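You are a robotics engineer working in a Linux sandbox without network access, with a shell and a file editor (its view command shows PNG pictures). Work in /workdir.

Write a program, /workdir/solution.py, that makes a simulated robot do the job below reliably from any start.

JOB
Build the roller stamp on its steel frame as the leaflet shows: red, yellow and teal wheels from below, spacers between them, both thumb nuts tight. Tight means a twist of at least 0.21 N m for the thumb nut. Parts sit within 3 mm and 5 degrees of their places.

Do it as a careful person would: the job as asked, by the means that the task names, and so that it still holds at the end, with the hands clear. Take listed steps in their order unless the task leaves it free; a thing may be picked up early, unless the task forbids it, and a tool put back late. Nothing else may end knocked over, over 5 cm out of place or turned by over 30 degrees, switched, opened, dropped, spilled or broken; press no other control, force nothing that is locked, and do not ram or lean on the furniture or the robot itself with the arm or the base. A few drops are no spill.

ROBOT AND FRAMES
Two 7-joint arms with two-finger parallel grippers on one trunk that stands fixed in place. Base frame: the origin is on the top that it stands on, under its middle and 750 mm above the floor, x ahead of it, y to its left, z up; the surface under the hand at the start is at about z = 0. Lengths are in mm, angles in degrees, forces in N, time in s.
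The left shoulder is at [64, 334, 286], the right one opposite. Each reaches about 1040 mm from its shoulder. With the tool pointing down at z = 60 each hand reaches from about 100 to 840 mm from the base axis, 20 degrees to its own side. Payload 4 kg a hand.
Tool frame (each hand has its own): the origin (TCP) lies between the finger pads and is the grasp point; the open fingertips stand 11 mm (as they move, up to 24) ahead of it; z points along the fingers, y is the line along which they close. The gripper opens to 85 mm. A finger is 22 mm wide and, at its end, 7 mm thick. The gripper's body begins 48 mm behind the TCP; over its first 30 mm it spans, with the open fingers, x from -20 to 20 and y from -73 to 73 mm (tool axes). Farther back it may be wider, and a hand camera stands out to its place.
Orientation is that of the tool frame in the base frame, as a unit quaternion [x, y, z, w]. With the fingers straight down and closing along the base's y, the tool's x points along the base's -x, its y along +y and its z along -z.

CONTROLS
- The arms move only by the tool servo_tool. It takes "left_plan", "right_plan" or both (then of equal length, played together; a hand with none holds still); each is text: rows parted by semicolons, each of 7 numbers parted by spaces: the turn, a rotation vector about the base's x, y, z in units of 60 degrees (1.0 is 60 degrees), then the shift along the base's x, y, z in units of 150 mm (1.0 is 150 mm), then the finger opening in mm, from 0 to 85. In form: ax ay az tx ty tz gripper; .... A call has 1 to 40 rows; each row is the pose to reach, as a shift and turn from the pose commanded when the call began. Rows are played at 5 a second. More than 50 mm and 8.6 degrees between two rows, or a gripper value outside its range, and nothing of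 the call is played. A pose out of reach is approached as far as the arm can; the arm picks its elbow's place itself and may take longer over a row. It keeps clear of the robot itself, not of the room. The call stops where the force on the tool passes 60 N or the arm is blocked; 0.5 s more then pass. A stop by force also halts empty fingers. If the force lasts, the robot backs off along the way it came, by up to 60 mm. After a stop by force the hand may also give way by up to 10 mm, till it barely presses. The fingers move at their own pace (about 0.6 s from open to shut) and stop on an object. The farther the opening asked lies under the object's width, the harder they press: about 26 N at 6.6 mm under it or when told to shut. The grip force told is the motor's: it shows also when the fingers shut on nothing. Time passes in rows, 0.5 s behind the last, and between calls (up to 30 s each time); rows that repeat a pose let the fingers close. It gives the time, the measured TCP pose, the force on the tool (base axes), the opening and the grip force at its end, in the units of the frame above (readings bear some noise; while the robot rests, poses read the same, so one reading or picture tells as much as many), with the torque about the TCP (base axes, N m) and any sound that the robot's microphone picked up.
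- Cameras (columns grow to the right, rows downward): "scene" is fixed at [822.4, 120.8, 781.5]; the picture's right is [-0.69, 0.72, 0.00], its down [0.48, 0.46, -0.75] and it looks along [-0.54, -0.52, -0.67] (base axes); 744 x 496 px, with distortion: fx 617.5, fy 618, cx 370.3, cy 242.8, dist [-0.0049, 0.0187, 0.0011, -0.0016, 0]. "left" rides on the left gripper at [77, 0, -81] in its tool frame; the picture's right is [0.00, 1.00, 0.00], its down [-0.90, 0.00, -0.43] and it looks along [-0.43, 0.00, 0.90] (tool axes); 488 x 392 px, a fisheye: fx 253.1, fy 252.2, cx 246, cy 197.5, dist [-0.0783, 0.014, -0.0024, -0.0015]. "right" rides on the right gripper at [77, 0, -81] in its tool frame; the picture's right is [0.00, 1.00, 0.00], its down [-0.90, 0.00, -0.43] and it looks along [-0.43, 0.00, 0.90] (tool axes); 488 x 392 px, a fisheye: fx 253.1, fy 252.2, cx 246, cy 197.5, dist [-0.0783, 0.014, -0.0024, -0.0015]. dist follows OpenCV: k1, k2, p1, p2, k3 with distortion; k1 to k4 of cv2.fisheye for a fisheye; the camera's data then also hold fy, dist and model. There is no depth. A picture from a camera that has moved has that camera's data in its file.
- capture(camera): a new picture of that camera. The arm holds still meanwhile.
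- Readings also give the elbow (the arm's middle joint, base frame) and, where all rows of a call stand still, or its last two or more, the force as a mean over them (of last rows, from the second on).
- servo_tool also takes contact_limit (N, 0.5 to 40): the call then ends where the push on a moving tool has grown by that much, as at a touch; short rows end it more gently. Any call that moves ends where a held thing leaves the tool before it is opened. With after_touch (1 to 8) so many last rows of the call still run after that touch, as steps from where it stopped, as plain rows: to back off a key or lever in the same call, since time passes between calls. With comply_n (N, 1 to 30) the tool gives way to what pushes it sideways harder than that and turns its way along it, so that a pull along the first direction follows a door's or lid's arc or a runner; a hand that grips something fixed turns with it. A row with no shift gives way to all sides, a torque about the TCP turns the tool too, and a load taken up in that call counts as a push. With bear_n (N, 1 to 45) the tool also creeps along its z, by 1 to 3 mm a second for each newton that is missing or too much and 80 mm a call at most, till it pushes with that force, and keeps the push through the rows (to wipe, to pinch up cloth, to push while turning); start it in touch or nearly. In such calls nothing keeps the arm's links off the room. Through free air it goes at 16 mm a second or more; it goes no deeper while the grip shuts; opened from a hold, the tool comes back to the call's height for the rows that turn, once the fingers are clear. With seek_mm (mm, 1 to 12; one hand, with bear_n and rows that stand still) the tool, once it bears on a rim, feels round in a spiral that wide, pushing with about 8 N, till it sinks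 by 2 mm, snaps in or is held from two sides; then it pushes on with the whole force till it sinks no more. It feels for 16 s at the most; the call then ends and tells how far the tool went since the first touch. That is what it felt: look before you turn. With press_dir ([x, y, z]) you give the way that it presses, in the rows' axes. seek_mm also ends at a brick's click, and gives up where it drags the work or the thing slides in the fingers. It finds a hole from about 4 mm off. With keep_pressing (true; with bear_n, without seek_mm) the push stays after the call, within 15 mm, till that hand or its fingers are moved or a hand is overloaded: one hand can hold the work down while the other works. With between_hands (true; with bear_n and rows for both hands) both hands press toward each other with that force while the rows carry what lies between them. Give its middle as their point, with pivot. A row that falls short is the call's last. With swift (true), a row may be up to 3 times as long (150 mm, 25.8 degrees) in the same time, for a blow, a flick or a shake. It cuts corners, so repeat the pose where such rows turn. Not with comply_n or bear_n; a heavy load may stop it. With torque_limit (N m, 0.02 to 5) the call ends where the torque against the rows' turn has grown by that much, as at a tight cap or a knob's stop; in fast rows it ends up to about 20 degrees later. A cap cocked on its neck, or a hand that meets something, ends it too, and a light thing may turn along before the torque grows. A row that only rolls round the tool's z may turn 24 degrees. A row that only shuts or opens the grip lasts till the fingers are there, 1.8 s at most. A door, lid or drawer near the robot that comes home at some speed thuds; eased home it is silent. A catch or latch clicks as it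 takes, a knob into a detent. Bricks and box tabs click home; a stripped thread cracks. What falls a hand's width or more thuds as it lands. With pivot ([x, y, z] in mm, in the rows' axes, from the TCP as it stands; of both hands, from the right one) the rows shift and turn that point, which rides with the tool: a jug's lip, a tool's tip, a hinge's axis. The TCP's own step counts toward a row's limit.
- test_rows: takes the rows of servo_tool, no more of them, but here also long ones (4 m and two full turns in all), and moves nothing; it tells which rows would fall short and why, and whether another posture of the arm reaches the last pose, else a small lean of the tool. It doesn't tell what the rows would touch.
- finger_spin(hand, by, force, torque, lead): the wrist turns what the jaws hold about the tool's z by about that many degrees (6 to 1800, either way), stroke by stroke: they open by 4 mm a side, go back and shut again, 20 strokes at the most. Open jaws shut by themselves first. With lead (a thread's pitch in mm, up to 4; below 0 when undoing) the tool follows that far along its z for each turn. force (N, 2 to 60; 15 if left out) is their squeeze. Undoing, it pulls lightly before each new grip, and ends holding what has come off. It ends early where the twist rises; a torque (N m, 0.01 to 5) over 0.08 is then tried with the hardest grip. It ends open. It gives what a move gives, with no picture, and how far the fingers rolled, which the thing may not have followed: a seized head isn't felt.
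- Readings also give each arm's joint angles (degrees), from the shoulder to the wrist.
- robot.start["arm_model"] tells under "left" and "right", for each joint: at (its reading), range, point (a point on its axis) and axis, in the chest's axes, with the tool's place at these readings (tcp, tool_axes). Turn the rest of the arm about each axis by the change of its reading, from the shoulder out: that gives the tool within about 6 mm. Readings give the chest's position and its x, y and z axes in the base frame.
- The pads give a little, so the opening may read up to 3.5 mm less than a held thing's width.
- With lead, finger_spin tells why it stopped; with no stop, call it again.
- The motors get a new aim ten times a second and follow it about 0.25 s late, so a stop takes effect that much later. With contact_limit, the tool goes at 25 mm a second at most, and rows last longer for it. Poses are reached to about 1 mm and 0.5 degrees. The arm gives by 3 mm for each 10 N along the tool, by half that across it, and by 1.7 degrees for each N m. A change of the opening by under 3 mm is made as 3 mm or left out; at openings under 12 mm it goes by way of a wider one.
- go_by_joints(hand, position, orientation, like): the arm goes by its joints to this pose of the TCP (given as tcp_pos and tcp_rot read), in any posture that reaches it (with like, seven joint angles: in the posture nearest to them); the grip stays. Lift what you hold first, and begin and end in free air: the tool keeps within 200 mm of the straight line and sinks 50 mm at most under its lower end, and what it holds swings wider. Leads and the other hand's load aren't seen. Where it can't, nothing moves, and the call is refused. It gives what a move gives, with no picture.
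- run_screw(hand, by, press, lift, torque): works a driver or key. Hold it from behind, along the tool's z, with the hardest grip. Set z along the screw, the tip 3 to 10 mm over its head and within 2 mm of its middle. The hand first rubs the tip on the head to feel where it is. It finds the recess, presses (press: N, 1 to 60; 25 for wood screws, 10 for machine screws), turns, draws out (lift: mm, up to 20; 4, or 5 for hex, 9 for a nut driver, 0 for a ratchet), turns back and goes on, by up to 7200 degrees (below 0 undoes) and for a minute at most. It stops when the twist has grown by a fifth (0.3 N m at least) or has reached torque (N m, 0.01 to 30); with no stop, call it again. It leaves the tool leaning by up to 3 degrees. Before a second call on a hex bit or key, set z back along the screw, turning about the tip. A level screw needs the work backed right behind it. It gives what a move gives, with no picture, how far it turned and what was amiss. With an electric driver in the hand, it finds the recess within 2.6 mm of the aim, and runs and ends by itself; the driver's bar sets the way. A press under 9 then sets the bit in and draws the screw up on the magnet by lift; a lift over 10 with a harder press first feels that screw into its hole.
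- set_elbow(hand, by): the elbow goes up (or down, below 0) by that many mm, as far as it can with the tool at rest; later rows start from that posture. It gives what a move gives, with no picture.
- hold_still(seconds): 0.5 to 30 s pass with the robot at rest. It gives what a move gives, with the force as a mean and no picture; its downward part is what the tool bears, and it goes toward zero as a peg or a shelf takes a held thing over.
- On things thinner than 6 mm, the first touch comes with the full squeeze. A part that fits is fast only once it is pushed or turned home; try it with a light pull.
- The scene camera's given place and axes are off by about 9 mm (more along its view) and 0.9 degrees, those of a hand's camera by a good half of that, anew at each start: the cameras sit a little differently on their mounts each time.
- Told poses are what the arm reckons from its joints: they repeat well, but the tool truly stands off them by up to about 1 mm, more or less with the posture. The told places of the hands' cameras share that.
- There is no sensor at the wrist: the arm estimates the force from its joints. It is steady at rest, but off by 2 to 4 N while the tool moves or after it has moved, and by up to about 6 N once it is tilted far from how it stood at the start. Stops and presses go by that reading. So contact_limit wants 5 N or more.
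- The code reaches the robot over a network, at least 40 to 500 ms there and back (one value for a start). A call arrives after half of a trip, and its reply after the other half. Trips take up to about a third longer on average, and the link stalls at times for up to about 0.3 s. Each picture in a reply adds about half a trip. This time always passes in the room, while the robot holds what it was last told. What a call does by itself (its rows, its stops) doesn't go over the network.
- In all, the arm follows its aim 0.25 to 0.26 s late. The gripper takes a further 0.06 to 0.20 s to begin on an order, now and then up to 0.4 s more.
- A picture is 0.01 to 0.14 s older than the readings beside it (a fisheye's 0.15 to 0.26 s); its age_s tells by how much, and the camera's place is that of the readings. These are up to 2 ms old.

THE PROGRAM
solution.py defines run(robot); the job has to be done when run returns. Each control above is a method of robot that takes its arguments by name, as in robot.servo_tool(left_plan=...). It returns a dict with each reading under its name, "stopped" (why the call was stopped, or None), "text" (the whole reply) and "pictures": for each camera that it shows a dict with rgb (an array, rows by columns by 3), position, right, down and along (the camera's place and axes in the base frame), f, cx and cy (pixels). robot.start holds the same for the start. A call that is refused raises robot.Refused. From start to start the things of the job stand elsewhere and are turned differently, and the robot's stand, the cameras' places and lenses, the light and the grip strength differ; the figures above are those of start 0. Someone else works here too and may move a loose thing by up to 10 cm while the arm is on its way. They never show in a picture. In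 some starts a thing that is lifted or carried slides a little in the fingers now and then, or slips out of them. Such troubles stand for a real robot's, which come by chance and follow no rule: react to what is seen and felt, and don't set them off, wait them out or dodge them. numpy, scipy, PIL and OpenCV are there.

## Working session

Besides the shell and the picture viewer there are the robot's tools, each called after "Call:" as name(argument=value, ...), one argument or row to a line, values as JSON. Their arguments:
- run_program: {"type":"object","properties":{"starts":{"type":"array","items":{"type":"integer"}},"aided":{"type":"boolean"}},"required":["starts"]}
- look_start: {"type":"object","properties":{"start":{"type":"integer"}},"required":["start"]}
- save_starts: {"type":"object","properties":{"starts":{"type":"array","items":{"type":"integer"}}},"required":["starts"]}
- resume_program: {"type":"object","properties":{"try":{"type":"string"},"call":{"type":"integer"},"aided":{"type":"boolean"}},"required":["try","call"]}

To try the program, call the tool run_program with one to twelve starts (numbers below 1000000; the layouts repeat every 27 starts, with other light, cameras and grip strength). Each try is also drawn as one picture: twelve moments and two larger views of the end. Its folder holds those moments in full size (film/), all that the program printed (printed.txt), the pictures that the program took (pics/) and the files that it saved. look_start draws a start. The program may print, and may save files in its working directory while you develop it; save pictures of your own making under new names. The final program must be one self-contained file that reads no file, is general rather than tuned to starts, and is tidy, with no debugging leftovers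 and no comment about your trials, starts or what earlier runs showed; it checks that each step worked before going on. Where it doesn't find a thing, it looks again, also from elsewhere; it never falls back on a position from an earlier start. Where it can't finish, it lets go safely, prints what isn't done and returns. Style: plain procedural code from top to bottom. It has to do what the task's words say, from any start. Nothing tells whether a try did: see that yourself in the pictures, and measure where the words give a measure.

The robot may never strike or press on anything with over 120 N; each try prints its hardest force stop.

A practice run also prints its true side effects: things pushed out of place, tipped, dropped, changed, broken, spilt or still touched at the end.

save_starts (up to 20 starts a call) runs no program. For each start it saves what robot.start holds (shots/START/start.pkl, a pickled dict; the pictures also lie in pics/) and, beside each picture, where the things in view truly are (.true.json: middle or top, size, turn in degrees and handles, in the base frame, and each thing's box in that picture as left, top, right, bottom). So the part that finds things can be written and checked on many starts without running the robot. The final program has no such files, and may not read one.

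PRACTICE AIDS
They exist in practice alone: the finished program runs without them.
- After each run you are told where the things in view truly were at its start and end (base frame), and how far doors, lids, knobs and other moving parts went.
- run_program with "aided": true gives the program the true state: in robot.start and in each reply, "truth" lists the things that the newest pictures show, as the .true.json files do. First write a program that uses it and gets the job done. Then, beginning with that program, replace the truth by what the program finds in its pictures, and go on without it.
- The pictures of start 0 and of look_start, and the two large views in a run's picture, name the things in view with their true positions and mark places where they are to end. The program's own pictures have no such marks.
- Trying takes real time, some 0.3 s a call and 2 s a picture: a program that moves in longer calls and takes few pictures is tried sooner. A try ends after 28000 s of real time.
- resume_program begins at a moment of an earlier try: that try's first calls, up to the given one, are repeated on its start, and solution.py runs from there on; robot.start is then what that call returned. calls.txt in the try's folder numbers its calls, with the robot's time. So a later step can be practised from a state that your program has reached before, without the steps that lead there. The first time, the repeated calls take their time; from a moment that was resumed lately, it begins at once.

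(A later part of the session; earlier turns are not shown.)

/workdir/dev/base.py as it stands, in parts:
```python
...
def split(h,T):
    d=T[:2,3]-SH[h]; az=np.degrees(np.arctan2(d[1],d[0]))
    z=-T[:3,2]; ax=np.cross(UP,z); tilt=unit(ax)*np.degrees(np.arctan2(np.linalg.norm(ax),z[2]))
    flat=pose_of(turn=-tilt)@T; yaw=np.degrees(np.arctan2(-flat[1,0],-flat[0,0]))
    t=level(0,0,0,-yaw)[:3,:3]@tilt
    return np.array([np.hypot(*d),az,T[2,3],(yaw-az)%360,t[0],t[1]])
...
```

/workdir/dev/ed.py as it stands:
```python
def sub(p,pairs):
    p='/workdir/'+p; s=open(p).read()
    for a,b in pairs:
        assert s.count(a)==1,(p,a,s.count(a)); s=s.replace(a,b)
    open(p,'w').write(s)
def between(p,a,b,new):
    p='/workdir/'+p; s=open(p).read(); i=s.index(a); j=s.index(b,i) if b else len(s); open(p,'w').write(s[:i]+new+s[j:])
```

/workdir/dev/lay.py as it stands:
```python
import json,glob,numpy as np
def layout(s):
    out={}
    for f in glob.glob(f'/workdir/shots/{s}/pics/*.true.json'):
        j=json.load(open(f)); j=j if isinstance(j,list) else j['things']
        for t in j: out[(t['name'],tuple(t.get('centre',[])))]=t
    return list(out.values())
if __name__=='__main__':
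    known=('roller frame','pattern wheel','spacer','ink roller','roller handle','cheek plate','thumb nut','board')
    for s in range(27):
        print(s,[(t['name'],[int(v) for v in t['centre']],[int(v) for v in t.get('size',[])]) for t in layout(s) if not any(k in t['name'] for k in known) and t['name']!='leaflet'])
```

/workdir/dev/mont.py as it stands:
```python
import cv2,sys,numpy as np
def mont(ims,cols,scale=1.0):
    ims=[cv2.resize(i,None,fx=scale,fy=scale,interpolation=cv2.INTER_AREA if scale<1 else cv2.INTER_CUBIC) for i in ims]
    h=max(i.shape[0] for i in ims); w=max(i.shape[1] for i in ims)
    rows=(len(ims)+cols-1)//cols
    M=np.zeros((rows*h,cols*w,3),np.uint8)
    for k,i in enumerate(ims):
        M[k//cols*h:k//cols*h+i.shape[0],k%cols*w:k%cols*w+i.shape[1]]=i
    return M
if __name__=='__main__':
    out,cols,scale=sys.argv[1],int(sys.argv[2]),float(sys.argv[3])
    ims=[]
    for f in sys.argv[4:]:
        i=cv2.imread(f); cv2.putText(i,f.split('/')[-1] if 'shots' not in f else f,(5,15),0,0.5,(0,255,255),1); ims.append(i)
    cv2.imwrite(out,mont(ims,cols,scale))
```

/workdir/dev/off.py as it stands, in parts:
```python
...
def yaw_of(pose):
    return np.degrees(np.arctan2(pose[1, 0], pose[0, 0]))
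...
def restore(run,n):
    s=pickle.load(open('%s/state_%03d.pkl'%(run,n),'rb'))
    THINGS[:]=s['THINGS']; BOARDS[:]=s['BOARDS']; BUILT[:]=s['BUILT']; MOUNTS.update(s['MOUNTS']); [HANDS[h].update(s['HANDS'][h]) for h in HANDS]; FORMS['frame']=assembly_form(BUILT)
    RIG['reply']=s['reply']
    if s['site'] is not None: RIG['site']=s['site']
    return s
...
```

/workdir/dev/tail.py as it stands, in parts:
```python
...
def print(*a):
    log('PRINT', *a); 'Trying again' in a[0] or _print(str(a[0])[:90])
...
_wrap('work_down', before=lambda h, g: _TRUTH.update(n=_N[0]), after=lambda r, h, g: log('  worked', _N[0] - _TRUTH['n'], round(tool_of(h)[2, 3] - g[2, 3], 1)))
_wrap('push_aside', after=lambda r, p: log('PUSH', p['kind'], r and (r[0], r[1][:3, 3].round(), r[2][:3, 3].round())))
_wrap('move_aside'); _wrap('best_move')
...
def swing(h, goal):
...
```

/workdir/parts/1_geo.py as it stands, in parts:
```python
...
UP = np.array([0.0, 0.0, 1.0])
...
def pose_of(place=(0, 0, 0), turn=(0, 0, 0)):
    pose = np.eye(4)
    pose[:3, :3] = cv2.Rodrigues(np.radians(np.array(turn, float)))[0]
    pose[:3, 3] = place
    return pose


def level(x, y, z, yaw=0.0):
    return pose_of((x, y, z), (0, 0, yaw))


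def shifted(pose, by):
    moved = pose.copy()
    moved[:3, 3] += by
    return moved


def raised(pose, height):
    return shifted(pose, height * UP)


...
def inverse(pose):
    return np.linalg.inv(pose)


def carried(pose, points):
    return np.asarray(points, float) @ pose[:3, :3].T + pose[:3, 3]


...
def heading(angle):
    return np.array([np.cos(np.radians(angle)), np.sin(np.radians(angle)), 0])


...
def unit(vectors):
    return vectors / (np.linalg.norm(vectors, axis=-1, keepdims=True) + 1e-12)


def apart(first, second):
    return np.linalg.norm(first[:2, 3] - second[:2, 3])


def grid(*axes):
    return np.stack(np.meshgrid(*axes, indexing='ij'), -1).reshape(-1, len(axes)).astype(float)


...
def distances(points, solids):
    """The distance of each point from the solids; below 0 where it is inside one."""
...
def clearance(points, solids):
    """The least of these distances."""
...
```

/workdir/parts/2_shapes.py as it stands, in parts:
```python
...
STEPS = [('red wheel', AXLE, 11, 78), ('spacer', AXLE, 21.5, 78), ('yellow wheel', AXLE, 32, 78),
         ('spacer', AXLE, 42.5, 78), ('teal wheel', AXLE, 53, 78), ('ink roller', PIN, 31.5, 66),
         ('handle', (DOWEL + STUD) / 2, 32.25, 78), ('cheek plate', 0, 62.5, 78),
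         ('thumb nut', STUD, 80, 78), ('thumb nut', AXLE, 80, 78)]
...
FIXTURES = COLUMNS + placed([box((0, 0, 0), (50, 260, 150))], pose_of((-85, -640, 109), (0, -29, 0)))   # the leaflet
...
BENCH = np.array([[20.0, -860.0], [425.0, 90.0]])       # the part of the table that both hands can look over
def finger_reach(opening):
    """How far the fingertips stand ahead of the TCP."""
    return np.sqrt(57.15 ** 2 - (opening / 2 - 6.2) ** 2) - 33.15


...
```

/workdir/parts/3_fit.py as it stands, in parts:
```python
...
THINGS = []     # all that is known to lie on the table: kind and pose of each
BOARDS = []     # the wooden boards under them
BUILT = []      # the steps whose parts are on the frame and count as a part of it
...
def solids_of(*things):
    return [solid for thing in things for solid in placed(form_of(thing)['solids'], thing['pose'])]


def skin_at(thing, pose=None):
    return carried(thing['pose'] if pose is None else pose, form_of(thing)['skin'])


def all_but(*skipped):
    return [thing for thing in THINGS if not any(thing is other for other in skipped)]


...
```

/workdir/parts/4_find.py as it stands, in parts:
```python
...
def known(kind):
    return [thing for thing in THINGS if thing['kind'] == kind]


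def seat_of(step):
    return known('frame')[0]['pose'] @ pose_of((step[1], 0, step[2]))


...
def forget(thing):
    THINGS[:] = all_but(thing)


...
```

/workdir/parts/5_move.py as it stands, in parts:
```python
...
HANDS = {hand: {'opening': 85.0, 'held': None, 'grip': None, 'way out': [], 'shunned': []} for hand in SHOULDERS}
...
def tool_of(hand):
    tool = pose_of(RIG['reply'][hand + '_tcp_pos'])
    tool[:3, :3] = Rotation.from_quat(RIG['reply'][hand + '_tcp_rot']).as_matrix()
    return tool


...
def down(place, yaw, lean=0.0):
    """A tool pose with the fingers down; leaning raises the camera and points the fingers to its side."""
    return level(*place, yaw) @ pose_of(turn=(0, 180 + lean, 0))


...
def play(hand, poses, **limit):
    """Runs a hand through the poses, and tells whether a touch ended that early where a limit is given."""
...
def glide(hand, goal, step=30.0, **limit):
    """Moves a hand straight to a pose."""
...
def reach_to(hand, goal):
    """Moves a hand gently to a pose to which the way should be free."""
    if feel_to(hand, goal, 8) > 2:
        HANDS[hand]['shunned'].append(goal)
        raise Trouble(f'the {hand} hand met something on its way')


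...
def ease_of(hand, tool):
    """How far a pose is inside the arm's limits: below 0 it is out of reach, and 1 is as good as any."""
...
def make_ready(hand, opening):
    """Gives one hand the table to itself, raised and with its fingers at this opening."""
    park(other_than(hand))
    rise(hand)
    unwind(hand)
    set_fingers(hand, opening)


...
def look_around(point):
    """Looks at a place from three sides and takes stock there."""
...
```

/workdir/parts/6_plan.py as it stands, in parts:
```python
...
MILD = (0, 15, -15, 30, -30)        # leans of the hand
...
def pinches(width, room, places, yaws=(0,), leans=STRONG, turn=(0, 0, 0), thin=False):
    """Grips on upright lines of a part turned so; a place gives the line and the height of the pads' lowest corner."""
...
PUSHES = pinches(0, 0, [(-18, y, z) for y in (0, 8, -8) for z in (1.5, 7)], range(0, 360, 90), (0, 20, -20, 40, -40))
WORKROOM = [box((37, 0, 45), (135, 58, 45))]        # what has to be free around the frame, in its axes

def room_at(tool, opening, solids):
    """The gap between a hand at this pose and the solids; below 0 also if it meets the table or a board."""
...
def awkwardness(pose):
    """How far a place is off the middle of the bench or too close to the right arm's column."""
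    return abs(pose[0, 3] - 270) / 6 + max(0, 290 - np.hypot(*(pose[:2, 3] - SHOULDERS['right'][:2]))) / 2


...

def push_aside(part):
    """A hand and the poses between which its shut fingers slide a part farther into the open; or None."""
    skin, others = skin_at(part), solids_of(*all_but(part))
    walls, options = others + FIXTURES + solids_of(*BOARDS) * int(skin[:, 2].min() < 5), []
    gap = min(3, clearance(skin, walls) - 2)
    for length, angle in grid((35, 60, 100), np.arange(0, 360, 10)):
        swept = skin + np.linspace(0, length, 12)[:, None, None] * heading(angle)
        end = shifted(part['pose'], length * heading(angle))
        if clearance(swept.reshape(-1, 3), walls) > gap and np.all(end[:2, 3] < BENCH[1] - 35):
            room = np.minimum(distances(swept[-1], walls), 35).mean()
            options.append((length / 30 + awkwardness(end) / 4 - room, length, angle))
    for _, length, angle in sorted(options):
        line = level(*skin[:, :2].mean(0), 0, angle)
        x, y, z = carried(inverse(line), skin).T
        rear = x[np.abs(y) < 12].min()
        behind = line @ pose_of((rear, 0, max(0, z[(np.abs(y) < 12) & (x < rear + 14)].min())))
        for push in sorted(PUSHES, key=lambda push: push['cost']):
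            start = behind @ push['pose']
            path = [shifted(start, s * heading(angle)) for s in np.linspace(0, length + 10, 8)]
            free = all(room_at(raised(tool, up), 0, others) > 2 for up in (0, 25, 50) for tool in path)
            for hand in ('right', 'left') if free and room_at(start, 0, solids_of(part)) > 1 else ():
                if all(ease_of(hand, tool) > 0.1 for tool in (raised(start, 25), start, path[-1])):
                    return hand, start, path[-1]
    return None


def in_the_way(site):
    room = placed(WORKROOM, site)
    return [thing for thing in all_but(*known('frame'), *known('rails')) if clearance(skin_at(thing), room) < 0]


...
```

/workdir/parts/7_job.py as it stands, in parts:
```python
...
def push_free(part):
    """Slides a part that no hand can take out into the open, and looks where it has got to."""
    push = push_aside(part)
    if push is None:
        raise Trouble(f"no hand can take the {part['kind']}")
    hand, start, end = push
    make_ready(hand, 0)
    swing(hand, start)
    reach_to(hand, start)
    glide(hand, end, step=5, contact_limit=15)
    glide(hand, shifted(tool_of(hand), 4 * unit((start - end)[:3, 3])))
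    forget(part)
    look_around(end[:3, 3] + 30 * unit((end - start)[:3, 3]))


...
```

```bash
cd /workdir; dev/lg 038_start119 335 375 260; echo; dev/lg 038_start118 305 345 240
```

```text
 336 578 follow True 1 handle [294.3 -113.4 35.2] yaw 120.2 q 0.73 m 0.66 n 177 
 343 588 took True 28.1 [0. 0.7 -0.2]
 345 591 firm 0.96 m 0.43 / 0.68
 345 591 grip True [0.5 0.1 0. ] [-0. -0. 0.] 
 347 593 firm 0.90 m 0.42 / 0.68
 347 593 grip True [0.4 -0. 0. ] [-0. -0. 0.] 
 347 593 follow True 2 frame [325.8 -342.4 -0. ] yaw 89.8 q 0.84 m 0.70 n 830 
 352 599 . right {'cl': 5} [326.8, -287.8, 126.2] F [-0.8, -1.3, 1.4] w 28.1 touch 7
 353 601 . right {'cl': 12} [326.8, -287.9, 125.8] F [-0.4, -1.6, 0.2] w 28.1 touch 3
 355 605 . right {'cl': 12} [325.9, -287.3, 65.9] F [0.7, -1.3, 1.6] w 28.1 touch 13
 358 616 worked 6 3.3
 358 616 thread True [326.6 -300.4 35.6] seat [325.9 -300.4 32.2]
 361 619 PRINT Trying again: the right arm fell short of its aim
 362 620 AROUND [324. -288. 110.]
 371 641 missing []
 371 641 slow work_at 17
 371 641 ==== WORK add_part (('cheek plate', 0, 62.5, 78),)
 371 641 TAKE cheek plate right cost 0.54 grip 0.00 w 48 pick [63. 268. 55. -0. 10. 146.] place [-2. 268. 97. 0. 21. 87.] at [327. -342. 62.]

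 307 571 worked 1 0.1
 307 571 thread True [322.9 -364.1 62.6] seat [323. -363.2 62.5]
 311 574 follow True 2 cheek plate [322.8 -363.9 62.5] yaw 89.9 tilt 0.4 q 0.86 m 0.74 n 258 
 311 574 ==== WORK add_part (('thumb nut', 58.0, 80, 78),)
 311 574 TAKE thumb nut right cost 0.00 grip 0.00 w 29 pick [28. 339. 57. -0. 20. 298.] place [5. 264. 122. 0. 27. 126.] at [323. -305. 80.]
 318 590 follow True 1 thumb nut [360.3 -172.1 15. ] yaw 90.0 q 0.83 m 0.81 n 70 
 320 594 follow False 1 thumb nut [360.3 -172.1 15. ] yaw 90.0 q 0.83 m 0.81 n 70 
 320 594 PRINT Trying again: the thumb nut is not to be seen where it was
 321 597 AROUND [360. -172. 52.]
 330 618 missing []
 330 618 TAKE thumb nut right cost 0.00 grip 0.00 w 29 pick [37. 303. 57. -0. 16. 292.] place [5. 264. 122. 0. 27. 126.] at [323. -305. 80.]
 335 624 follow True 1 thumb nut [302.2 -147.5 15. ] yaw 105.0 q 0.82 m 0.80 n 70 
 340 632 follow True 1 thumb nut [301.8 -147.1 15. ] yaw 105.0 q 0.72 m 0.71 n 72 
 344 639 took True 29.4 [0.1 0.7 0.3]
```

```bash
cd /workdir; dev/lg 038_start113 322 500 200 | grep -v "firm\|  \. "
```

```text
 322 523 follow True 2 cheek plate [326.4 -341.5 63.1] yaw 90.1 tilt 1.0 q 0.90 m 0.75 n 300 
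 322 523 ==== WORK add_part (('thumb nut', 58.0, 80, 78),)
 322 523 TAKE thumb nut right cost 0.00 grip 0.00 w 29 pick [37. 368. 57. -0. 24. 292.] place [10. 271. 122. 0. 27. 100.] at [327. -284. 80.]
 329 534 follow True 1 thumb nut [354.3 -110.7 15. ] yaw 105.0 q 0.82 m 0.80 n 70 
 333 540 follow True 1 thumb nut [353.9 -110.9 15. ] yaw 105.0 q 0.66 m 0.64 n 72 
 340 549 took True 28.8 [-0.6 -0.3 0.1]
 341 549 . right {} [361.0, -136.5, 121.2] F [1.2, -0.2, 0.8] w 0.0 stopped in row 4 (right hand): the held thing left the tool; the commanded pose is now the 
 341 550 PRINT Trying again: a part slipped out of the fingers
 342 551 AROUND [361. -136. 121.]
 351 571 missing []
 351 571 slow move_aside 50
 351 571 TAKE thumb nut left cost 10.19 grip 2.20 w 29 pick [-33. 650. -77. -47. 86. 315.] place [-83. 519. 1. 39. 58. 220.] at [294. -88. 23.]
 358 614 follow True 1 thumb nut [374.1 -158.6 15. ] yaw 30.0 q 0.64 m 0.65 n 78 
 363 621 follow True 1 thumb nut [373.9 -158.7 15. ] yaw 30.0 q 0.47 m 0.56 n 83 
 370 629 took True 28.0 [0.2 1.2 0.3]
 370 629 PUT left [294. -88. 23.] 165
 372 634 grip True [1.6 0. 2.6] [0. -2.7 0. ] 
 379 644 follow True 2 thumb nut [293.4 -88.3 22.9] yaw -150.2 tilt 89.6 q 0.57 m 0.73 n 181 LEANS 
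 379 644 slow move_aside 56
 379 644 TAKE thumb nut left cost 6.29 grip 3.70 w 29 pick [-32. 543. -53. -46. 70. 148.] place [-82. 552. -11. 42. 64. 41.] at [318. -112. 15.]
 385 683 follow True 1 thumb nut [296.2 -88.6 22.9] yaw -150.2 tilt 89.6 q 0.52 m 0.72 n 73 LEANS 
 390 689 follow True 1 thumb nut [296.1 -88.5 22.9] yaw -150.2 tilt 89.6 q 0.42 m 0.59 n 68 LEANS 
 397 697 . left {} [316.6, -77.9, 124.6] F [-3.8, -2.3, 0.1] w 0.0 stopped in row 6 (left hand): the held thing left the tool; the commanded pose is now the 
 397 699 PRINT Trying again: a part slipped out of the fingers
 398 700 AROUND [317. -78. 125.]
 408 724 missing []
 408 724 slow move_aside 47
 408 724 TAKE thumb nut left cost 12.20 grip 2.20 w 29 pick [-43. 613. -77. -34. 90. 332.] place [-40. 496. 1. -42. 54. 141.] at [270. -88. 23.]
 415 768 follow True 1 thumb nut [247.1 -83.8 15. ] yaw -0.0 q 0.56 m 0.63 n 78 
 420 776 follow True 1 thumb nut [246.9 -83.8 15. ] yaw -0.0 q 0.61 m 0.59 n 81 
 425 783 took True 28.0 [0.1 1.1 -0.1]
 425 783 PUT left [270. -88. 23.] -15
 428 790 grip True [0.4 -0.5 -0. ] [0. 0. 0.] 
 434 800 follow True 2 thumb nut [272.2 -86.9 23. ] yaw 30.1 tilt 89.8 q 0.56 m 0.72 n 178 LEANS 
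 434 800 slow move_aside 55
 434 800 TAKE thumb nut left cost 6.20 grip 0.00 w 29 pick [-62. 552. 51. -1. 61. 268.] place [-62. 446. 61. -0. 34. 118.] at [270. -64. 23.]
 440 838 follow True 1 thumb nut [270.1 -86.6 22.7] yaw -59.5 tilt 90.0 q 0.72 m 0.69 n 84 
 445 845 follow True 1 thumb nut [270.5 -86.9 22.7] yaw -59.4 tilt 90.0 q 0.81 m 0.78 n 79 
 452 854 took True 29.5 [-0.3 1.1 0.4]
 452 854 PUT left [270. -64. 23.] 90
 454 860 grip True [0.7 -1.4 -0. ] [0. 0. 0.] 
 456 862 . left {'cl': 14} [269.9, -65.9, 58.6] F [-1.9, -2.3, 6.9] w 10.5 touch 17
 457 866 . left {'cl': 14} [269.9, -68.5, 59.7] F [-0.6, -1.6, 1.7] w 0.0 touch 3
 457 867 PRINT Trying again: a part slipped out of the fingers
 459 870 AROUND [270. -68. 60.]
 469 894 tumbled thumb nut [270.6 -65.3 22.7] yaw 90.0 tilt 90.0 q 0.73 m 0.63 n 255 
 469 894 missing []
 469 894 TAKE thumb nut left cost 3.66 grip 2.00 w 29 pick [-47. 544. 22. -23. 66. 148.] place [-42. 697. -42. -56. 92. 300.] at [327. -284. 80.]
 472 909 . go_by_joints left {'position': [400.0, 400.0, 250.0], 'orientation': [0.9961946980917455, -0.08715574274765814, -6.0999332417281e-17, -5.336750069161484e-18], 'like': [np.float64(-11.633633
 477 919 follow True 1 thumb nut [270.9 -64.9 22.7] yaw 90.3 tilt 90.0 q 0.79 m 0.77 n 74 
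 482 925 follow True 1 thumb nut [271.2 -65. 22.7] yaw 90.1 tilt 90.0 q 0.73 m 0.71 n 72 
 489 934 took True 27.5 [-1.1 -0.6 1. ]
 492 941 grip True [-1.5 1.2 -0. ] [0. 0. 0.] 
 494 943 grip True [-0. 0. -0.] [0. 0. 0.] 
 494 943 follow True 2 frame [327.1 -340.7 0. ] yaw 90.3 q 0.63 m 0.53 n 418 
 499 951 worked 0 -0.3
 499 951 thread True [326.5 -282.9 79.6] seat [326.8 -282.7 80. ]
```

```bash
cd /workdir; cat dev/off.py; cat dev/t17.py; ls runs/034_start95/state_* | tail -30 | tr '\n' ' '; echo; ls runs/035_start96/state_* | tail -30 | tr '\n' ' '; grep -n "PUSH\|no hand" runs/034_start95/log.txt runs/035_start96/log.txt | head
```

```text
import sys,json,glob,pickle,time
sys.path.insert(0,'/workdir/dev')
from mont import mont
from lay import layout
for _f in sorted(glob.glob('/workdir/parts/*.py')): exec(compile(open(_f).read(),_f,'exec'))
CAM_IN_TOOL=np.eye(4); CAM_IN_TOOL[:3,:3]=np.array([[0,1,0],[-.9031,0,-.4294],[-.4294,0,.9031]]).T; CAM_IN_TOOL[:3,3]=[76.2,0,-81.2]
def yaw_of(pose):
    return np.degrees(np.arctan2(pose[1, 0], pose[0, 0]))
def tilt_of(pose):
    return np.degrees(np.arccos(min(1, abs(pose[2, 2]))))
def loadv(path,opening=85):
    j=json.load(open(path.replace('.png','.json'))); j['rgb']=cv2.imread(path)[:,:,::-1].copy()
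    v=view_of(j,'left' if 'left' in path else 'right',np.eye(4),opening); tool=v['told']@inverse(CAM_IN_TOOL)
    v=view_of(j,v['hand'],tool,opening); v['rgb']=j['rgb']; v['path']=path; return v
def draw(view,items,scale=2,crop=None):
    im=cv2.resize(view['rgb'][:,:,::-1],None,fx=scale,fy=scale,interpolation=cv2.INTER_CUBIC); allp=[]
    for it in items:
        p,t=visible_edges(view,it,solids_of(*neighbours(it)))
        if not len(p): continue
        px=(pixels_of(view,p)+.5)*scale-.5; allp.append(px)
        for u in px: cv2.circle(im,(int(round(u[0])),int(round(u[1]))),1,(0,255,0),-1)
    if crop and allp:
        a=np.concatenate(allp); lo=np.maximum(a.min(0)-25,0).astype(int); hi=(a.max(0)+25).astype(int)
        im=im[lo[1]:hi[1],lo[0]:hi[0]]
    if crop: im=cv2.resize(im,None,fx=crop/max(im.shape),fy=crop/max(im.shape),interpolation=cv2.INTER_AREA)
    return im
TRUE={'frame':'roller frame','red wheel':'red pattern','yellow wheel':'yellow pattern','teal wheel':'teal pattern','blue wheel':'blue pattern','spacer':'spacer','ink roller':'ink roller','handle':'roller handle','cheek plate':'cheek plate','thumb nut':'thumb nut','board':' board'}
def error(item,L):
    c=carried(item['pose'],{'frame':(0,0,39),'handle':(39,0,0)}.get(item['kind'],(0,0,0)))
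    ts=[t for t in L if TRUE[item['kind']] in t['name'] and 'centre' in t]
    if not ts: return None
    t=min(ts,key=lambda t:np.linalg.norm(c-t['centre'])); e=c-t['centre']
    dy=wrapped(yaw_of(item['pose'])-t['yaw']) if item['kind'] in('frame','handle','cheek plate') else 0
    if item['kind']=='board': e[2]=0
    return np.r_[e,dy,tilt_of(item['pose'])-min(t['tilt'],180-t['tilt']) if item['kind']!='board' else 0]
def reset():
    THINGS.clear(); BOARDS.clear(); BUILT.clear(); FORMS["frame"]=frame_form(); MOUNTS['left']=np.eye(4); MOUNTS['right']=np.eye(4)
def restore(run,n):
    s=pickle.load(open('%s/state_%03d.pkl'%(run,n),'rb'))
    THINGS[:]=s['THINGS']; BOARDS[:]=s['BOARDS']; BUILT[:]=s['BUILT']; MOUNTS.update(s['MOUNTS']); [HANDS[h].update(s['HANDS'][h]) for h in HANDS]; FORMS['frame']=assembly_form(BUILT)
    RIG['reply']=s['reply']
    if s['site'] is not None: RIG['site']=s['site']
    return s
def viewat(run,n):
    s=pickle.load(open('%s/state_%03d.pkl'%(run,n),'rb')); p=picat(run,n)
    h='left' if 'left' in p else 'right'; return loadv(p,min(85,max(0,s['reply'][h+'_width'])))
def picat(run,n):
    caps=[int(l.split()[0]) for l in open(run+'/calls.txt') if l.split()[-1]=='capture']
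    ps=sorted([p for p in glob.glob(run+'/pics/*.png') if '/000_' not in p],key=lambda p:int(p.split('/')[-1].split('_')[0]))
    return ps[caps.index(n)]
def sheet(ims,cols,size,out='dev/m1.png'):
    W=np.zeros(((len(ims)+cols-1)//cols*size,cols*size,3),np.uint8)
    for i,im in enumerate(ims):
        f=size/max(im.shape[:2]); im=cv2.resize(im,None,fx=f,fy=f,interpolation=cv2.INTER_AREA)[:size,:size]
        W[(i//cols)*size:(i//cols)*size+im.shape[0],(i%cols)*size:(i%cols)*size+im.shape[1]]=im
    cv2.imwrite('/workdir/'+out,W)
RIG['overhead']=OVERHEAD
np.set_printoptions(suppress=True,precision=2,linewidth=200)
exec(open('/workdir/dev/off.py').read())
# dev/t17.py RUN:n:kind  (n = dump after the failing look): what the planner can do
for a in sys.argv[1:]:
    run,n,kind=a.split(':'); run='runs/'+run; n=int(n)
    ns=sorted(int(p.split('_')[-1][:-4]) for p in glob.glob(run+'/state_*.pkl'))
    s=restore(run,[k for k in ns if k>n][0]); RIG['overhead']=max([OVERHEAD] + [skin_at(thing)[:, 2].max() + 9 for thing in THINGS])
    step=STEPS[len(BUILT)]; part=min(known(kind),key=lambda p:apart(p['pose'],seat_of(step)))
    caps=[int(l.split()[0]) for l in open(run+'/calls.txt') if l.split()[-1]=='capture']; follow(part,[viewat(run,c) for c in [c for c in caps if c<=n][-3:]])
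    t=time.time(); picks=list(ways_to_pick(part,part['pose']))
    print(a,part['pose'][:3,3],'z',part['pose'][:3,2],part['flat'],'q %.2f'%part['quality'],error(part,s['reply']['truth']),'picks',len(picks),sorted((round(float(p['cost']),1),p['hand'][0],p['grip']['width']) for p in picks)[:4],'%.1fs'%(time.time()-t))
    t=time.time(); m=move_aside(part,picks,seat_of(step))
    if m: print('    move',m['hand'],'%.1f'%m['cost'],m['goal'][:3,3],m['goal'][:3,2],'%.1fs'%(time.time()-t))
    p=push_aside(part); print('    push',p and (p[0],p[1][:3,3],p[2][:3,3],p[1][:3,2]),'%.1fs'%(time.time()-t))
runs/034_start95/state_407.pkl runs/034_start95/state_409.pkl runs/034_start95/state_411.pkl runs/034_start95/state_415.pkl runs/034_start95/state_417.pkl runs/034_start95/state_419.pkl runs/034_start95/state_423.pkl runs/034_start95/state_425.pkl runs/034_start95/state_427.pkl runs/034_start95/state_431.pkl runs/034_start95/state_433.pkl runs/034_start95/state_435.pkl runs/034_start95/state_439.pkl runs/034_start95/state_441.pkl runs/034_start95/state_443.pkl runs/034_start95/state_447.pkl runs/034_start95/state_449.pkl runs/034_start95/state_451.pkl runs/034_start95/state_455.pkl runs/034_start95/state_457.pkl runs/034_start95/state_459.pkl runs/034_start95/state_463.pkl runs/034_start95/state_465.pkl runs/034_start95/state_467.pkl runs/034_start95/state_471.pkl runs/034_start95/state_473.pkl runs/034_start95/state_475.pkl runs/034_start95/state_479.pkl runs/034_start95/state_481.pkl runs/034_start95/state_483.pkl 
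runs/035_start96/state_522.pkl runs/035_start96/state_524.pkl runs/035_start96/state_526.pkl runs/035_start96/state_530.pkl runs/035_start96/state_532.pkl runs/035_start96/state_534.pkl runs/035_start96/state_538.pkl runs/035_start96/state_540.pkl runs/035_start96/state_542.pkl runs/035_start96/state_546.pkl runs/035_start96/state_548.pkl runs/035_start96/state_550.pkl runs/035_start96/state_554.pkl runs/035_start96/state_556.pkl runs/035_start96/state_558.pkl runs/035_start96/state_562.pkl runs/035_start96/state_564.pkl runs/035_start96/state_566.pkl runs/035_start96/state_570.pkl runs/035_start96/state_572.pkl runs/035_start96/state_574.pkl runs/035_start96/state_578.pkl runs/035_start96/state_580.pkl runs/035_start96/state_582.pkl runs/035_start96/state_586.pkl runs/035_start96/state_588.pkl runs/035_start96/state_590.pkl runs/035_start96/state_594.pkl runs/035_start96/state_596.pkl runs/035_start96/state_598.pkl runs/034_start95/log.txt:22: 379   746 PUSH thumb nut None
runs/034_start95/log.txt:24: 379   746 PRINT Trying again: no hand can take the thumb nut
runs/034_start95/log.txt:29: 387   797 PUSH thumb nut None
runs/034_start95/log.txt:31: 387   797 PRINT Trying again: no hand can take the thumb nut
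runs/034_start95/log.txt:36: 395   846 PUSH thumb nut None
runs/034_start95/log.txt:38: 395   846 PRINT Trying again: no hand can take the thumb nut
runs/034_start95/log.txt:43: 403   893 PUSH thumb nut None
runs/034_start95/log.txt:45: 403   893 PRINT Trying again: no hand can take the thumb nut
runs/034_start95/log.txt:50: 411   940 PUSH thumb nut None
runs/034_start95/log.txt:52: 411   940 PRINT Trying again: no hand can take the thumb nut
```

```bash
cd /workdir; grep "PUSH\|no hand" runs/035_start96/log.txt | head -4; cat > dev/t23.py <<'EOF'
exec(open('/workdir/dev/off.py').read())
# which hand poses can put shut fingertips on top of a nut, or pinch it anyhow
for a in sys.argv[1:]:
    run,n=a.split(':'); run='runs/'+run; n=int(n)
    s=restore(run,n); step=STEPS[len(BUILT)]
    print(a,[(t['kind'],t['pose'][:3,3].round(),t['pose'][:3,2].round(2),round(yaw_of(t['pose']))) for t in THINGS+BOARDS])
    part=min(known('thumb nut'),key=lambda p:apart(p['pose'],seat_of(step)))
    others=solids_of(*all_but(part)); c=part['pose'][:3,3]
    for opening,depth,label in ((0,-9,'top'),(47,4,'pinch')):
        ok=[]
        for yaw,lean,x in grid(range(0,360,15),(0,10,-10,20,-20,30,-30,45,-45,60),(0,6,-6)):
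            tool=down(c,yaw,lean)@pose_of((x,0,depth-finger_reach(29 if opening else 0)))
            r=room_at(tool,opening,others)
            if r>2:
                e=[ease_of(h,tool) for h in ('right','left')]
                if max(e)>0: ok.append((yaw,lean,x,round(r,1),round(e[0],2),round(e[1],2)))
        print(label,len(ok),np.array(ok)[:14].tolist())
EOF
python3 dev/t23.py 034_start95:407 035_start96:522
```

```text
 476   871 PUSH thumb nut ('left', array([ 283., -282.,   29.]), array([ 283., -327.,   29.]))
 492   946 PUSH thumb nut ('left', array([ 284., -368.,   27.]), array([ 284., -258.,   27.]))
 509  1015 PUSH thumb nut None
 509  1015 PRINT Trying again: no hand can take the thumb nut
034_start95:407 [('blue wheel', array([ 142., -524.,   14.]), array([-0., -0.,  1.]), 0), ('frame', array([ 323., -341.,   -0.]), array([-0., -0.,  1.]), 91), ('rails', array([119., -78.,  20.]), array([-0., -0.,  1.]), 91), ('thumb nut', array([ 292., -326.,    9.]), array([-0.51, -0.1 ,  0.86]), 0), ('board', array([199., -76.,   4.]), array([-0.,  0.,  1.]), 91), ('board', array([ 221., -588.,    4.]), array([-0., -0.,  1.]), 81)]
top 8 [[0.0, -20.0, 0.0, 4.2, -7.4, 0.21], [0.0, -20.0, 6.0, 9.8, -8.2, 0.09], [15.0, -20.0, 6.0, 2.8, -7.24, 0.25], [150.0, 30.0, -6.0, 2.5, -8.06, 0.44], [180.0, 20.0, 0.0, 4.2, -7.4, 0.23], [180.0, 20.0, -6.0, 9.8, -8.2, 0.14], [195.0, 20.0, -6.0, 2.8, -7.24, 0.25], [330.0, -30.0, 6.0, 2.5, -8.06, 0.42]]
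pinch 4 [[0.0, -20.0, 0.0, 3.9, -8.11, 0.38], [0.0, -20.0, 6.0, 4.1, -8.94, 0.22], [180.0, 20.0, 0.0, 3.9, -8.11, 0.43], [180.0, 20.0, -6.0, 4.1, -8.94, 0.27]]
035_start96:522 [('blue wheel', array([ 115., -619.,   14.]), array([-0., -0.,  1.]), 0), ('frame', array([ 330., -343.,    0.]), array([-0., -0.,  1.]), 90), ('rails', array([176., -95.,  20.]), array([0., 0., 1.]), 92), ('thumb nut', array([ 307., -236.,    7.]), array([-0.,  0.,  1.]), 0), ('board', array([ 209., -659.,    4.]), array([-0., -0.,  1.]), 97), ('board', array([256., -92.,   4.]), array([0., 0., 1.]), 92)]
top 37 [[0.0, -10.0, 6.0, 4.4, -1.88, 1.0], [0.0, -20.0, 0.0, 4.4, -4.83, 1.0], [0.0, -20.0, 6.0, 6.0, -5.09, 1.0], [0.0, -30.0, 0.0, 7.7, -9.41, 0.38], [0.0, -30.0, 6.0, 12.9, -9.91, 0.29], [0.0, -30.0, -6.0, 3.1, -8.95, 0.47], [15.0, -20.0, 6.0, 3.5, -5.9, 0.93], [135.0, 20.0, -6.0, 3.4, -0.36, 1.0], [150.0, 10.0, -6.0, 3.1, -0.58, 1.0], [150.0, 20.0, 0.0, 2.7, -3.33, 1.0], [150.0, 20.0, -6.0, 7.4, -3.36, 1.0], [150.0, 30.0, 0.0, 6.1, -4.71, 0.34], [150.0, 30.0, -6.0, 11.1, -4.7, 0.31], [165.0, 10.0, -6.0, 5.6, -1.79, 1.0]]
pinch 0 []
```

```bash
cd /workdir; mkdir -p dev/old/parts_038; cp parts/*.py dev/old/parts_038/; cat dev/res; cat > /tmp/e1.py <<'EOF'
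exec(open('/workdir/dev/ed.py').read())
sub('/workdir/parts/6_plan.py',[
("""WORKROOM = [box""","""DRAGS = pinches(0, 0, [(0, 0, 2.5), (4, 0, 2.5)], range(0, 360, 45), MILD, thin=True)     # on top of a low part
WORKROOM = [box"""),
])
between('/workdir/parts/6_plan.py','def push_aside(part):','def in_the_way(site):','''def ways_to_slide(skin, angle):
    """Yields poses from which shut fingers push a part this way from behind or drag it from above, and how hard."""
    line = level(*skin[:, :2].mean(0), 0, angle)
    x, y, z = carried(inverse(line), skin).T
    rear = x[np.abs(y) < 12].min()
    behind = line @ pose_of((rear, 0, max(0, z[(np.abs(y) < 12) & (x < rear + 14)].min())))
    for push in sorted(PUSHES, key=lambda push: push['cost']):
        yield behind @ push['pose'], {'contact_limit': 15}
    for drag in sorted(DRAGS, key=lambda drag: drag['cost']) if np.ptp(z) < 25 else ():
        yield raised(line, z.max()) @ drag['pose'], {'bear_n': 9, 'press_dir': [0, 0, -1]}


def push_aside(part):
    """A hand, the poses through which it slides a part farther into the open, and how hard it presses; or None."""
    skin, others = skin_at(part), solids_of(*all_but(part))
    walls, options = others + FIXTURES + solids_of(*BOARDS) * int(skin[:, 2].min() < 5), []
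    gap = min(3, clearance(skin, walls) - 2)
    for length, angle in grid((35, 60, 100), np.arange(0, 360, 10)):
        swept = skin + np.linspace(0, length, 12)[:, None, None] * heading(angle)
        end = shifted(part['pose'], length * heading(angle))
        if clearance(swept.reshape(-1, 3), walls) > gap and np.all(end[:2, 3] < BENCH[1] - 35):
            room = np.minimum(distances(swept[-1], walls), 35).mean()
            options.append((length / 30 + awkwardness(end) / 4 - room, length, angle))
    for _, length, angle in sorted(options):
        for start, force in ways_to_slide(skin, angle):
            path = [shifted(start, s * heading(angle)) for s in np.linspace(0, length + 10, 15)]
            free = all(room_at(raised(tool, up), 0, others) > 2 for up in (0, 25, 50) for tool in path[::2])
            for hand in ('right', 'left') if free and room_at(start, 0, solids_of(part)) > 1 else ():
                if all(ease_of(hand, tool) > 0.1 for tool in (raised(start, 25), start, path[-1])):
                    return hand, path, force
    return None


''')
sub('/workdir/parts/7_job.py',[
("""    hand, start, end = push
    make_ready(hand, 0)
    swing(hand, start)
    reach_to(hand, start)
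    glide(hand, end, step=5, contact_limit=15)
    glide(hand, shifted(tool_of(hand), 4 * unit((start - end)[:3, 3])))
    forget(part)
    look_around(end[:3, 3] + 30 * unit((end - start)[:3, 3]))
""","""    hand, path, force = push
    way = unit((path[-1] - path[0])[:3, 3])
    make_ready(hand, 0)
    swing(hand, path[0])
    reach_to(hand, path[0])
    play(hand, path[:1] * 5 + path, **force)
    glide(hand, shifted(tool_of(hand), 4 * (UP - way)))
    forget(part)
    look_around(path[-1][:3, 3] + 15 * way)
"""),
])
sub('/workdir/dev/tail.py',[("r and (r[0], r[1][:3, 3].round(), r[2][:3, 3].round())","r and (r[0], r[1][0][:3, 3].round(), r[1][-1][:3, 3].round(), r[1][0][:3, 2].round(2), r[2])")])
sub('/workdir/dev/t17.py',[("p and (p[0],p[1][:3,3],p[2][:3,3],p[1][:3,2])","p and (p[0],p[1][0][:3,3],p[1][-1][:3,3],p[1][0][:3,2],p[1][0][:3,1],p[2])")])
EOF
cat dev/ed.py; python3 /tmp/e1.py; sed -n '/^def ways_to_slide/,/^def choose_site/p' parts/6_plan.py | tail -12; python3 dev/t17.py "034_start95:379:thumb nut" "035_start96:509:thumb nut" "035_start96:476:thumb nut" "035_start96:492:thumb nut" 2>&1 | tail -20
```

```text
#!/usr/bin/env python3
# dev/res [fast] RUN:n ... : a build that resumes from any of these moments
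import sys,base64,zlib,os,pickle
args=sys.argv[1:]; fast=args[0]=='fast'; os.system('/workdir/dev/mk'+' fast'*fast); R=[]
for a in args[fast:]:
    run,n=a.split(':'); b=open('/workdir/runs/%s/state_%03d.pkl'%(run,int(n)),'rb').read(); s=pickle.loads(b); s['reply'].pop('truth',None); s['frame']=None
    R.append((s['reply']['time_s'],int(n),base64.b64encode(zlib.compress(pickle.dumps(s))).decode()))
open('/workdir/solution.py','a').write('\n_RESUMES = %r\n'%R)
def sub(p,pairs):
    p='/workdir/'+p; s=open(p).read()
    for a,b in pairs:
        assert s.count(a)==1,(p,a,s.count(a)); s=s.replace(a,b)
    open(p,'w').write(s)
def between(p,a,b,new):
    p='/workdir/'+p; s=open(p).read(); i=s.index(a); j=s.index(b,i) if b else len(s); open(p,'w').write(s[:i]+new+s[j:])
Traceback (most recent call last):
  File "/workdir/dev/t17.py", line 8, in <module>
    caps=[int(l.split()[0]) for l in open(run+'/calls.txt') if l.split()[-1]=='capture']; follow(part,[viewat(run,c) for c in [c for c in caps if c<=n][-3:]])
                                                                                                       ~~~~~~^^^^^^^
  File "<string>", line 45, in viewat
  File "<string>", line 50, in picat
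IndexError: list index out of rangeTraceback (most recent call last):
  File "/tmp/e1.py", line 2, in <module>
    sub('/workdir/parts/6_plan.py',[
    ~~~^^^^^^^^^^^^^^^^^^^^^^^^^^^^^
    ("""WORKROOM = [box""","""DRAGS = pinches(0, 0, [(0, 0, 2.5), (4, 0, 2.5)], range(0, 360, 45), MILD, thin=True)     # on top of a low part
    ^^^^^^^^^^^^^^^^^^^^^^^^^^^^^^^^^^^^^^^^^^^^^^^^^^^^^^^^^^^^^^^^^^^^^^^^^^^^^^^^^^^^^^^^^^^^^^^^^^^^^^^^^^^^^^^^^^^^^^^^^^^^^^^^^^^^^^^^^^
    WORKROOM = [box"""),
    ^^^^^^^^^^^^^^^^^^^^
    ])
    ^^
  File "<string>", line 2, in sub
FileNotFoundError: [Errno 2] No such file or directory: '/workdir//workdir/parts/6_plan.py'
```

```bash
cd /workdir; sed -i "s#'/workdir/parts#'parts#g; s#'/workdir/dev/tail#'dev/tail#; s#'/workdir/dev/t17#'dev/t17#" /tmp/e1.py; python3 /tmp/e1.py; cat > dev/t24.py <<'EOF'
exec(open('/workdir/dev/off.py').read())
# push planning from saved states (first state after n)
for a in sys.argv[1:]:
    run,n=a.split(':'); run='runs/'+run; n=int(n)
    ns=sorted(int(p.split('_')[-1][:-4]) for p in glob.glob(run+'/state_*.pkl'))
    k=[k for k in ns if k>n][0]; s=restore(run,k); step=STEPS[len(BUILT)]
    for h in HANDS: HANDS[h]['shunned']=[]
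    part=min(known(step[0]),key=lambda p:apart(p['pose'],seat_of(step)))
    t=time.time(); p=push_aside(part); print(a,k,part['pose'][:3,3],part['pose'][:3,2],'\n    push',p and (p[0],p[1][0][:3,3],p[1][-1][:3,3],p[1][0][:3,2],p[1][0][:3,1],p[2]),'%.1fs'%(time.time()-t))
EOF
python3 dev/t24.py 034_start95:379 035_start96:509 035_start96:476 035_start96:492; grep -n "" runs/035_start96/log.txt | head -12 | cut -c1-200;  grep -n "" runs/034_start95/log.txt | head -8 | cut -c1-200; ls runs/035_start96/state_* | head -12 | tr '\n' ' '; ls runs/034_start95/state_* | head -12 | tr '\n' ' '
```

```text
034_start95:379 383 [ 292.35 -325.24    9.94] [-0.51 -0.08  0.86] 
    push None 31.9s
035_start96:509 514 [ 306.9  -235.99    7.  ] [0. 0. 1.] 
    push ('left', array([ 298.74, -235.99,   42.2 ]), array([ 253.74, -235.99,   42.2 ]), array([ 0.26, -0.  , -0.97]), array([-0., -1.,  0.]), {'bear_n': 9, 'press_dir': [0, 0, -1]}) 0.8s
1: 392   698 ==== WORK add_part (('thumb nut', 58.0, 80, 78),)
2: 392   698 TAKE thumb nut right cost 0.00 grip 0.00 w 29 pick [ 45. 398.  57.  -0.  27. 285.] place [  9. 274. 122.  -0.  27. 265.] at [ 330. -286.   80.]
3: 397   703   follow True 1 thumb nut [342.6 -47.7  15. ] yaw 120.0 tilt 0.0 q 0.80 m 0.78 n 70  ERR [-1.4  1.3  0. ] dyaw 0.0 tilt 0/0
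4: 402   711   follow True 1 thumb nut [342.4 -47.4  15. ] yaw 120.0 tilt 0.0 q 0.70 m 0.69 n 72  ERR [-1.6  1.6  0. ] dyaw 0.0 tilt 0/0
5: 409   721   took True 27.6 [0.3 0.7 0.1]
6: 411   724   firm 0.16 m 0.75 / 0.67
7: 411   724   grip True [ 0.   0.1 -0. ] [ 0. -0. -0.] ERR [-0.9  1.2 -0.5] dyaw 0.0 tilt 0/0
8: 413   726   firm 0.22 m 0.78 / 0.67
9: 413   726   grip True [-0.1  0.  -0. ] [-0. -0. -0.] ERR [-0.4  1.9  0. ] dyaw 0.0 tilt 0/0
10: 413   726   follow True 2 frame [ 329. -342.    0.] yaw 89.6 tilt 0.0 q 0.76 m 0.64 n 625  ERR [0. 1. 0.] dyaw 0.6 tilt 0/0
11: 418   736   worked 0 0.1
12: 418   736   thread True [ 329.  -283.1   80.1] seat [ 329.5 -284.    80. ]
1: 325   637 ==== WORK add_part (('thumb nut', 58.0, 80, 78),)
2: 325   637 TAKE thumb nut right cost 0.00 grip 0.00 w 29 pick [ 52. 372.  57.   0.  24. 232.] place [ 10. 272. 122.   0.  27. 116.] at [ 328. -285.   80.]
3: 330   645   follow True 1 thumb nut [285.8 -35.2  15. ] yaw 180.0 tilt 0.0 q 0.68 m 0.67 n 71  ERR [-1.2 -0.2 -0. ] dyaw 0.0 tilt 0/0
4: 334   652   follow True 1 thumb nut [285.9 -35.3  15. ] yaw 180.0 tilt 0.0 q 0.76 m 0.74 n 72  ERR [-1.1 -0.3 -0. ] dyaw 0.0 tilt 0/0
5: 341   663   took True 29.9 [ 0.2 -0.   0.8]
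6: 343   667   firm 0.35 m 0.67 / 0.69
7: 343   667   grip True [-0.1  0.2 -0. ] [ 0. -0.  0.] ERR [-1.   0.1  0.1] dyaw 0.0 tilt 0/1
8: 345   669   firm 0.37 m 0.73 / 0.69
runs/035_start96/state_392.pkl runs/035_start96/state_397.pkl runs/035_start96/state_402.pkl runs/035_start96/state_408.pkl runs/035_start96/state_411.pkl runs/035_start96/state_413.pkl runs/035_start96/state_420.pkl runs/035_start96/state_422.pkl runs/035_start96/state_427.pkl runs/035_start96/state_429.pkl runs/035_start96/state_431.pkl runs/035_start96/state_433.pkl runs/034_start95/state_325.pkl runs/034_start95/state_330.pkl runs/034_start95/state_334.pkl runs/034_start95/state_340.pkl runs/034_start95/state_343.pkl runs/034_start95/state_345.pkl runs/034_start95/state_352.pkl runs/034_start95/state_354.pkl runs/034_start95/state_360.pkl runs/034_start95/state_362.pkl runs/034_start95/state_364.pkl runs/034_start95/state_366.pkl Traceback (most recent call last):
  File "/workdir/dev/t24.py", line 8, in <module>
    part=min(known(step[0]),key=lambda p:apart(p['pose'],seat_of(step)))
ValueError: min() iterable argument is empty
```

```bash
cd /workdir; cat > dev/t25.py <<'EOF'
exec(open('/workdir/dev/off.py').read())
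s=restore('runs/034_start95',383); step=STEPS[len(BUILT)]
part=min(known(step[0]),key=lambda p:apart(p['pose'],seat_of(step)))
skin=skin_at(part); others=solids_of(*all_but(part)); print(skin[:,2].max())
for angle in (180,):
  line=level(*skin[:, :2].mean(0), skin[:,2].max(), angle)
  for x in (0,4,8,12):
    for yaw in (0,180):
      for lean in (0,10,-10,15,-15,20,-20):
        g=pinches(0,0,[(x,0,2.5)],(yaw,),(lean,),thin=True)[0]; st=line@g['pose']
        r=room_at(st,0,others)
        if r>0: print(x,yaw,lean,'room %.1f'%r,st[:3,2],[round(ease_of('left',t),2) for t in (raised(st,25),st,shifted(st,20*heading(angle)),shifted(st,30*heading(angle)),shifted(st,45*heading(angle)))],[round(ease_of('right',t),2) for t in (st,)])
EOF
python3 dev/t25.py
```

```text
23.470500127589858
0 0 20 room 0.2 [ 0.34 -0.   -0.94] [np.float64(0.24), np.float64(0.25), np.float64(-0.26), np.float64(-0.33), np.float64(-0.74)] [np.float64(-5.77)]
0 180 -20 room 0.2 [ 0.34 -0.   -0.94] [np.float64(0.2), np.float64(0.21), np.float64(-0.25), np.float64(-0.39), np.float64(-0.63)] [np.float64(-5.77)]
4 0 10 room 1.3 [ 0.17 -0.   -0.98] [1, 1, 1, np.float64(0.77), np.float64(0.34)] [np.float64(-2.59)]
4 0 15 room 2.7 [ 0.26 -0.   -0.97] [np.float64(0.84), np.float64(0.84), np.float64(0.27), np.float64(-0.02), np.float64(-0.44)] [np.float64(-3.69)]
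4 0 20 room 2.0 [ 0.34 -0.   -0.94] [np.float64(0.13), np.float64(0.13), np.float64(-0.26), np.float64(-0.43), np.float64(-0.75)] [np.float64(-6.0)]
4 180 -10 room 1.3 [ 0.17 -0.   -0.98] [1, 1, np.float64(0.85), np.float64(0.57), np.float64(0.14)] [np.float64(-2.59)]
4 180 -15 room 2.7 [ 0.26 -0.   -0.97] [np.float64(0.8), np.float64(0.8), np.float64(0.23), np.float64(-0.06), np.float64(-0.49)] [np.float64(-3.69)]
4 180 -20 room 2.0 [ 0.34 -0.   -0.94] [np.float64(0.08), np.float64(0.09), np.float64(-0.25), np.float64(-0.44), np.float64(-0.74)] [np.float64(-6.0)]
8 0 10 room 4.2 [ 0.17 -0.   -0.98] [1, 1, np.float64(0.94), np.float64(0.65), np.float64(0.22)] [np.float64(-2.74)]
8 0 15 room 6.2 [ 0.26 -0.   -0.97] [np.float64(0.73), np.float64(0.73), np.float64(0.16), np.float64(-0.13), np.float64(-0.56)] [np.float64(-3.83)]
8 0 20 room 6.0 [ 0.34 -0.   -0.94] [np.float64(0.01), np.float64(0.02), np.float64(-0.27), np.float64(-0.54), np.float64(-0.81)] [np.float64(-6.25)]
8 180 -10 room 4.2 [ 0.17 -0.   -0.98] [1, 1, np.float64(0.74), np.float64(0.45), np.float64(0.03)] [np.float64(-2.74)]
8 180 -15 room 6.2 [ 0.26 -0.   -0.97] [np.float64(0.68), np.float64(0.68), np.float64(0.11), np.float64(-0.17), np.float64(-0.59)] [np.float64(-3.83)]
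8 180 -20 room 6.0 [ 0.34 -0.   -0.94] [np.float64(-0.03), np.float64(-0.02), np.float64(-0.34), np.float64(-0.44), np.float64(-0.85)] [np.float64(-6.25)]
12 0 10 room 6.3 [ 0.17 -0.   -0.98] [1, 1, np.float64(0.82), np.float64(0.54), np.float64(0.11)] [np.float64(-2.88)]
12 0 15 room 9.8 [ 0.26 -0.   -0.97] [np.float64(0.61), np.float64(0.61), np.float64(0.04), np.float64(-0.24), np.float64(-0.6)] [np.float64(-3.98)]
12 0 20 room 10.0 [ 0.34 -0.   -0.94] [np.float64(-0.1), np.float64(-0.09), np.float64(-0.39), np.float64(-0.66), np.float64(-0.92)] [np.float64(-6.54)]
12 180 -10 room 6.3 [ 0.17 -0.   -0.98] [1, 1, np.float64(0.63), np.float64(0.34), np.float64(-0.09)] [np.float64(-2.88)]
12 180 -15 room 9.8 [ 0.26 -0.   -0.97] [np.float64(0.57), np.float64(0.57), np.float64(-0.0), np.float64(-0.29), np.float64(-0.59)] [np.float64(-3.98)]
12 180 -20 room 10.0 [ 0.34 -0.   -0.94] [np.float64(-0.14), np.float64(-0.12), np.float64(-0.44), np.float64(-0.54), np.float64(-0.97)] [np.float64(-6.54)]
```

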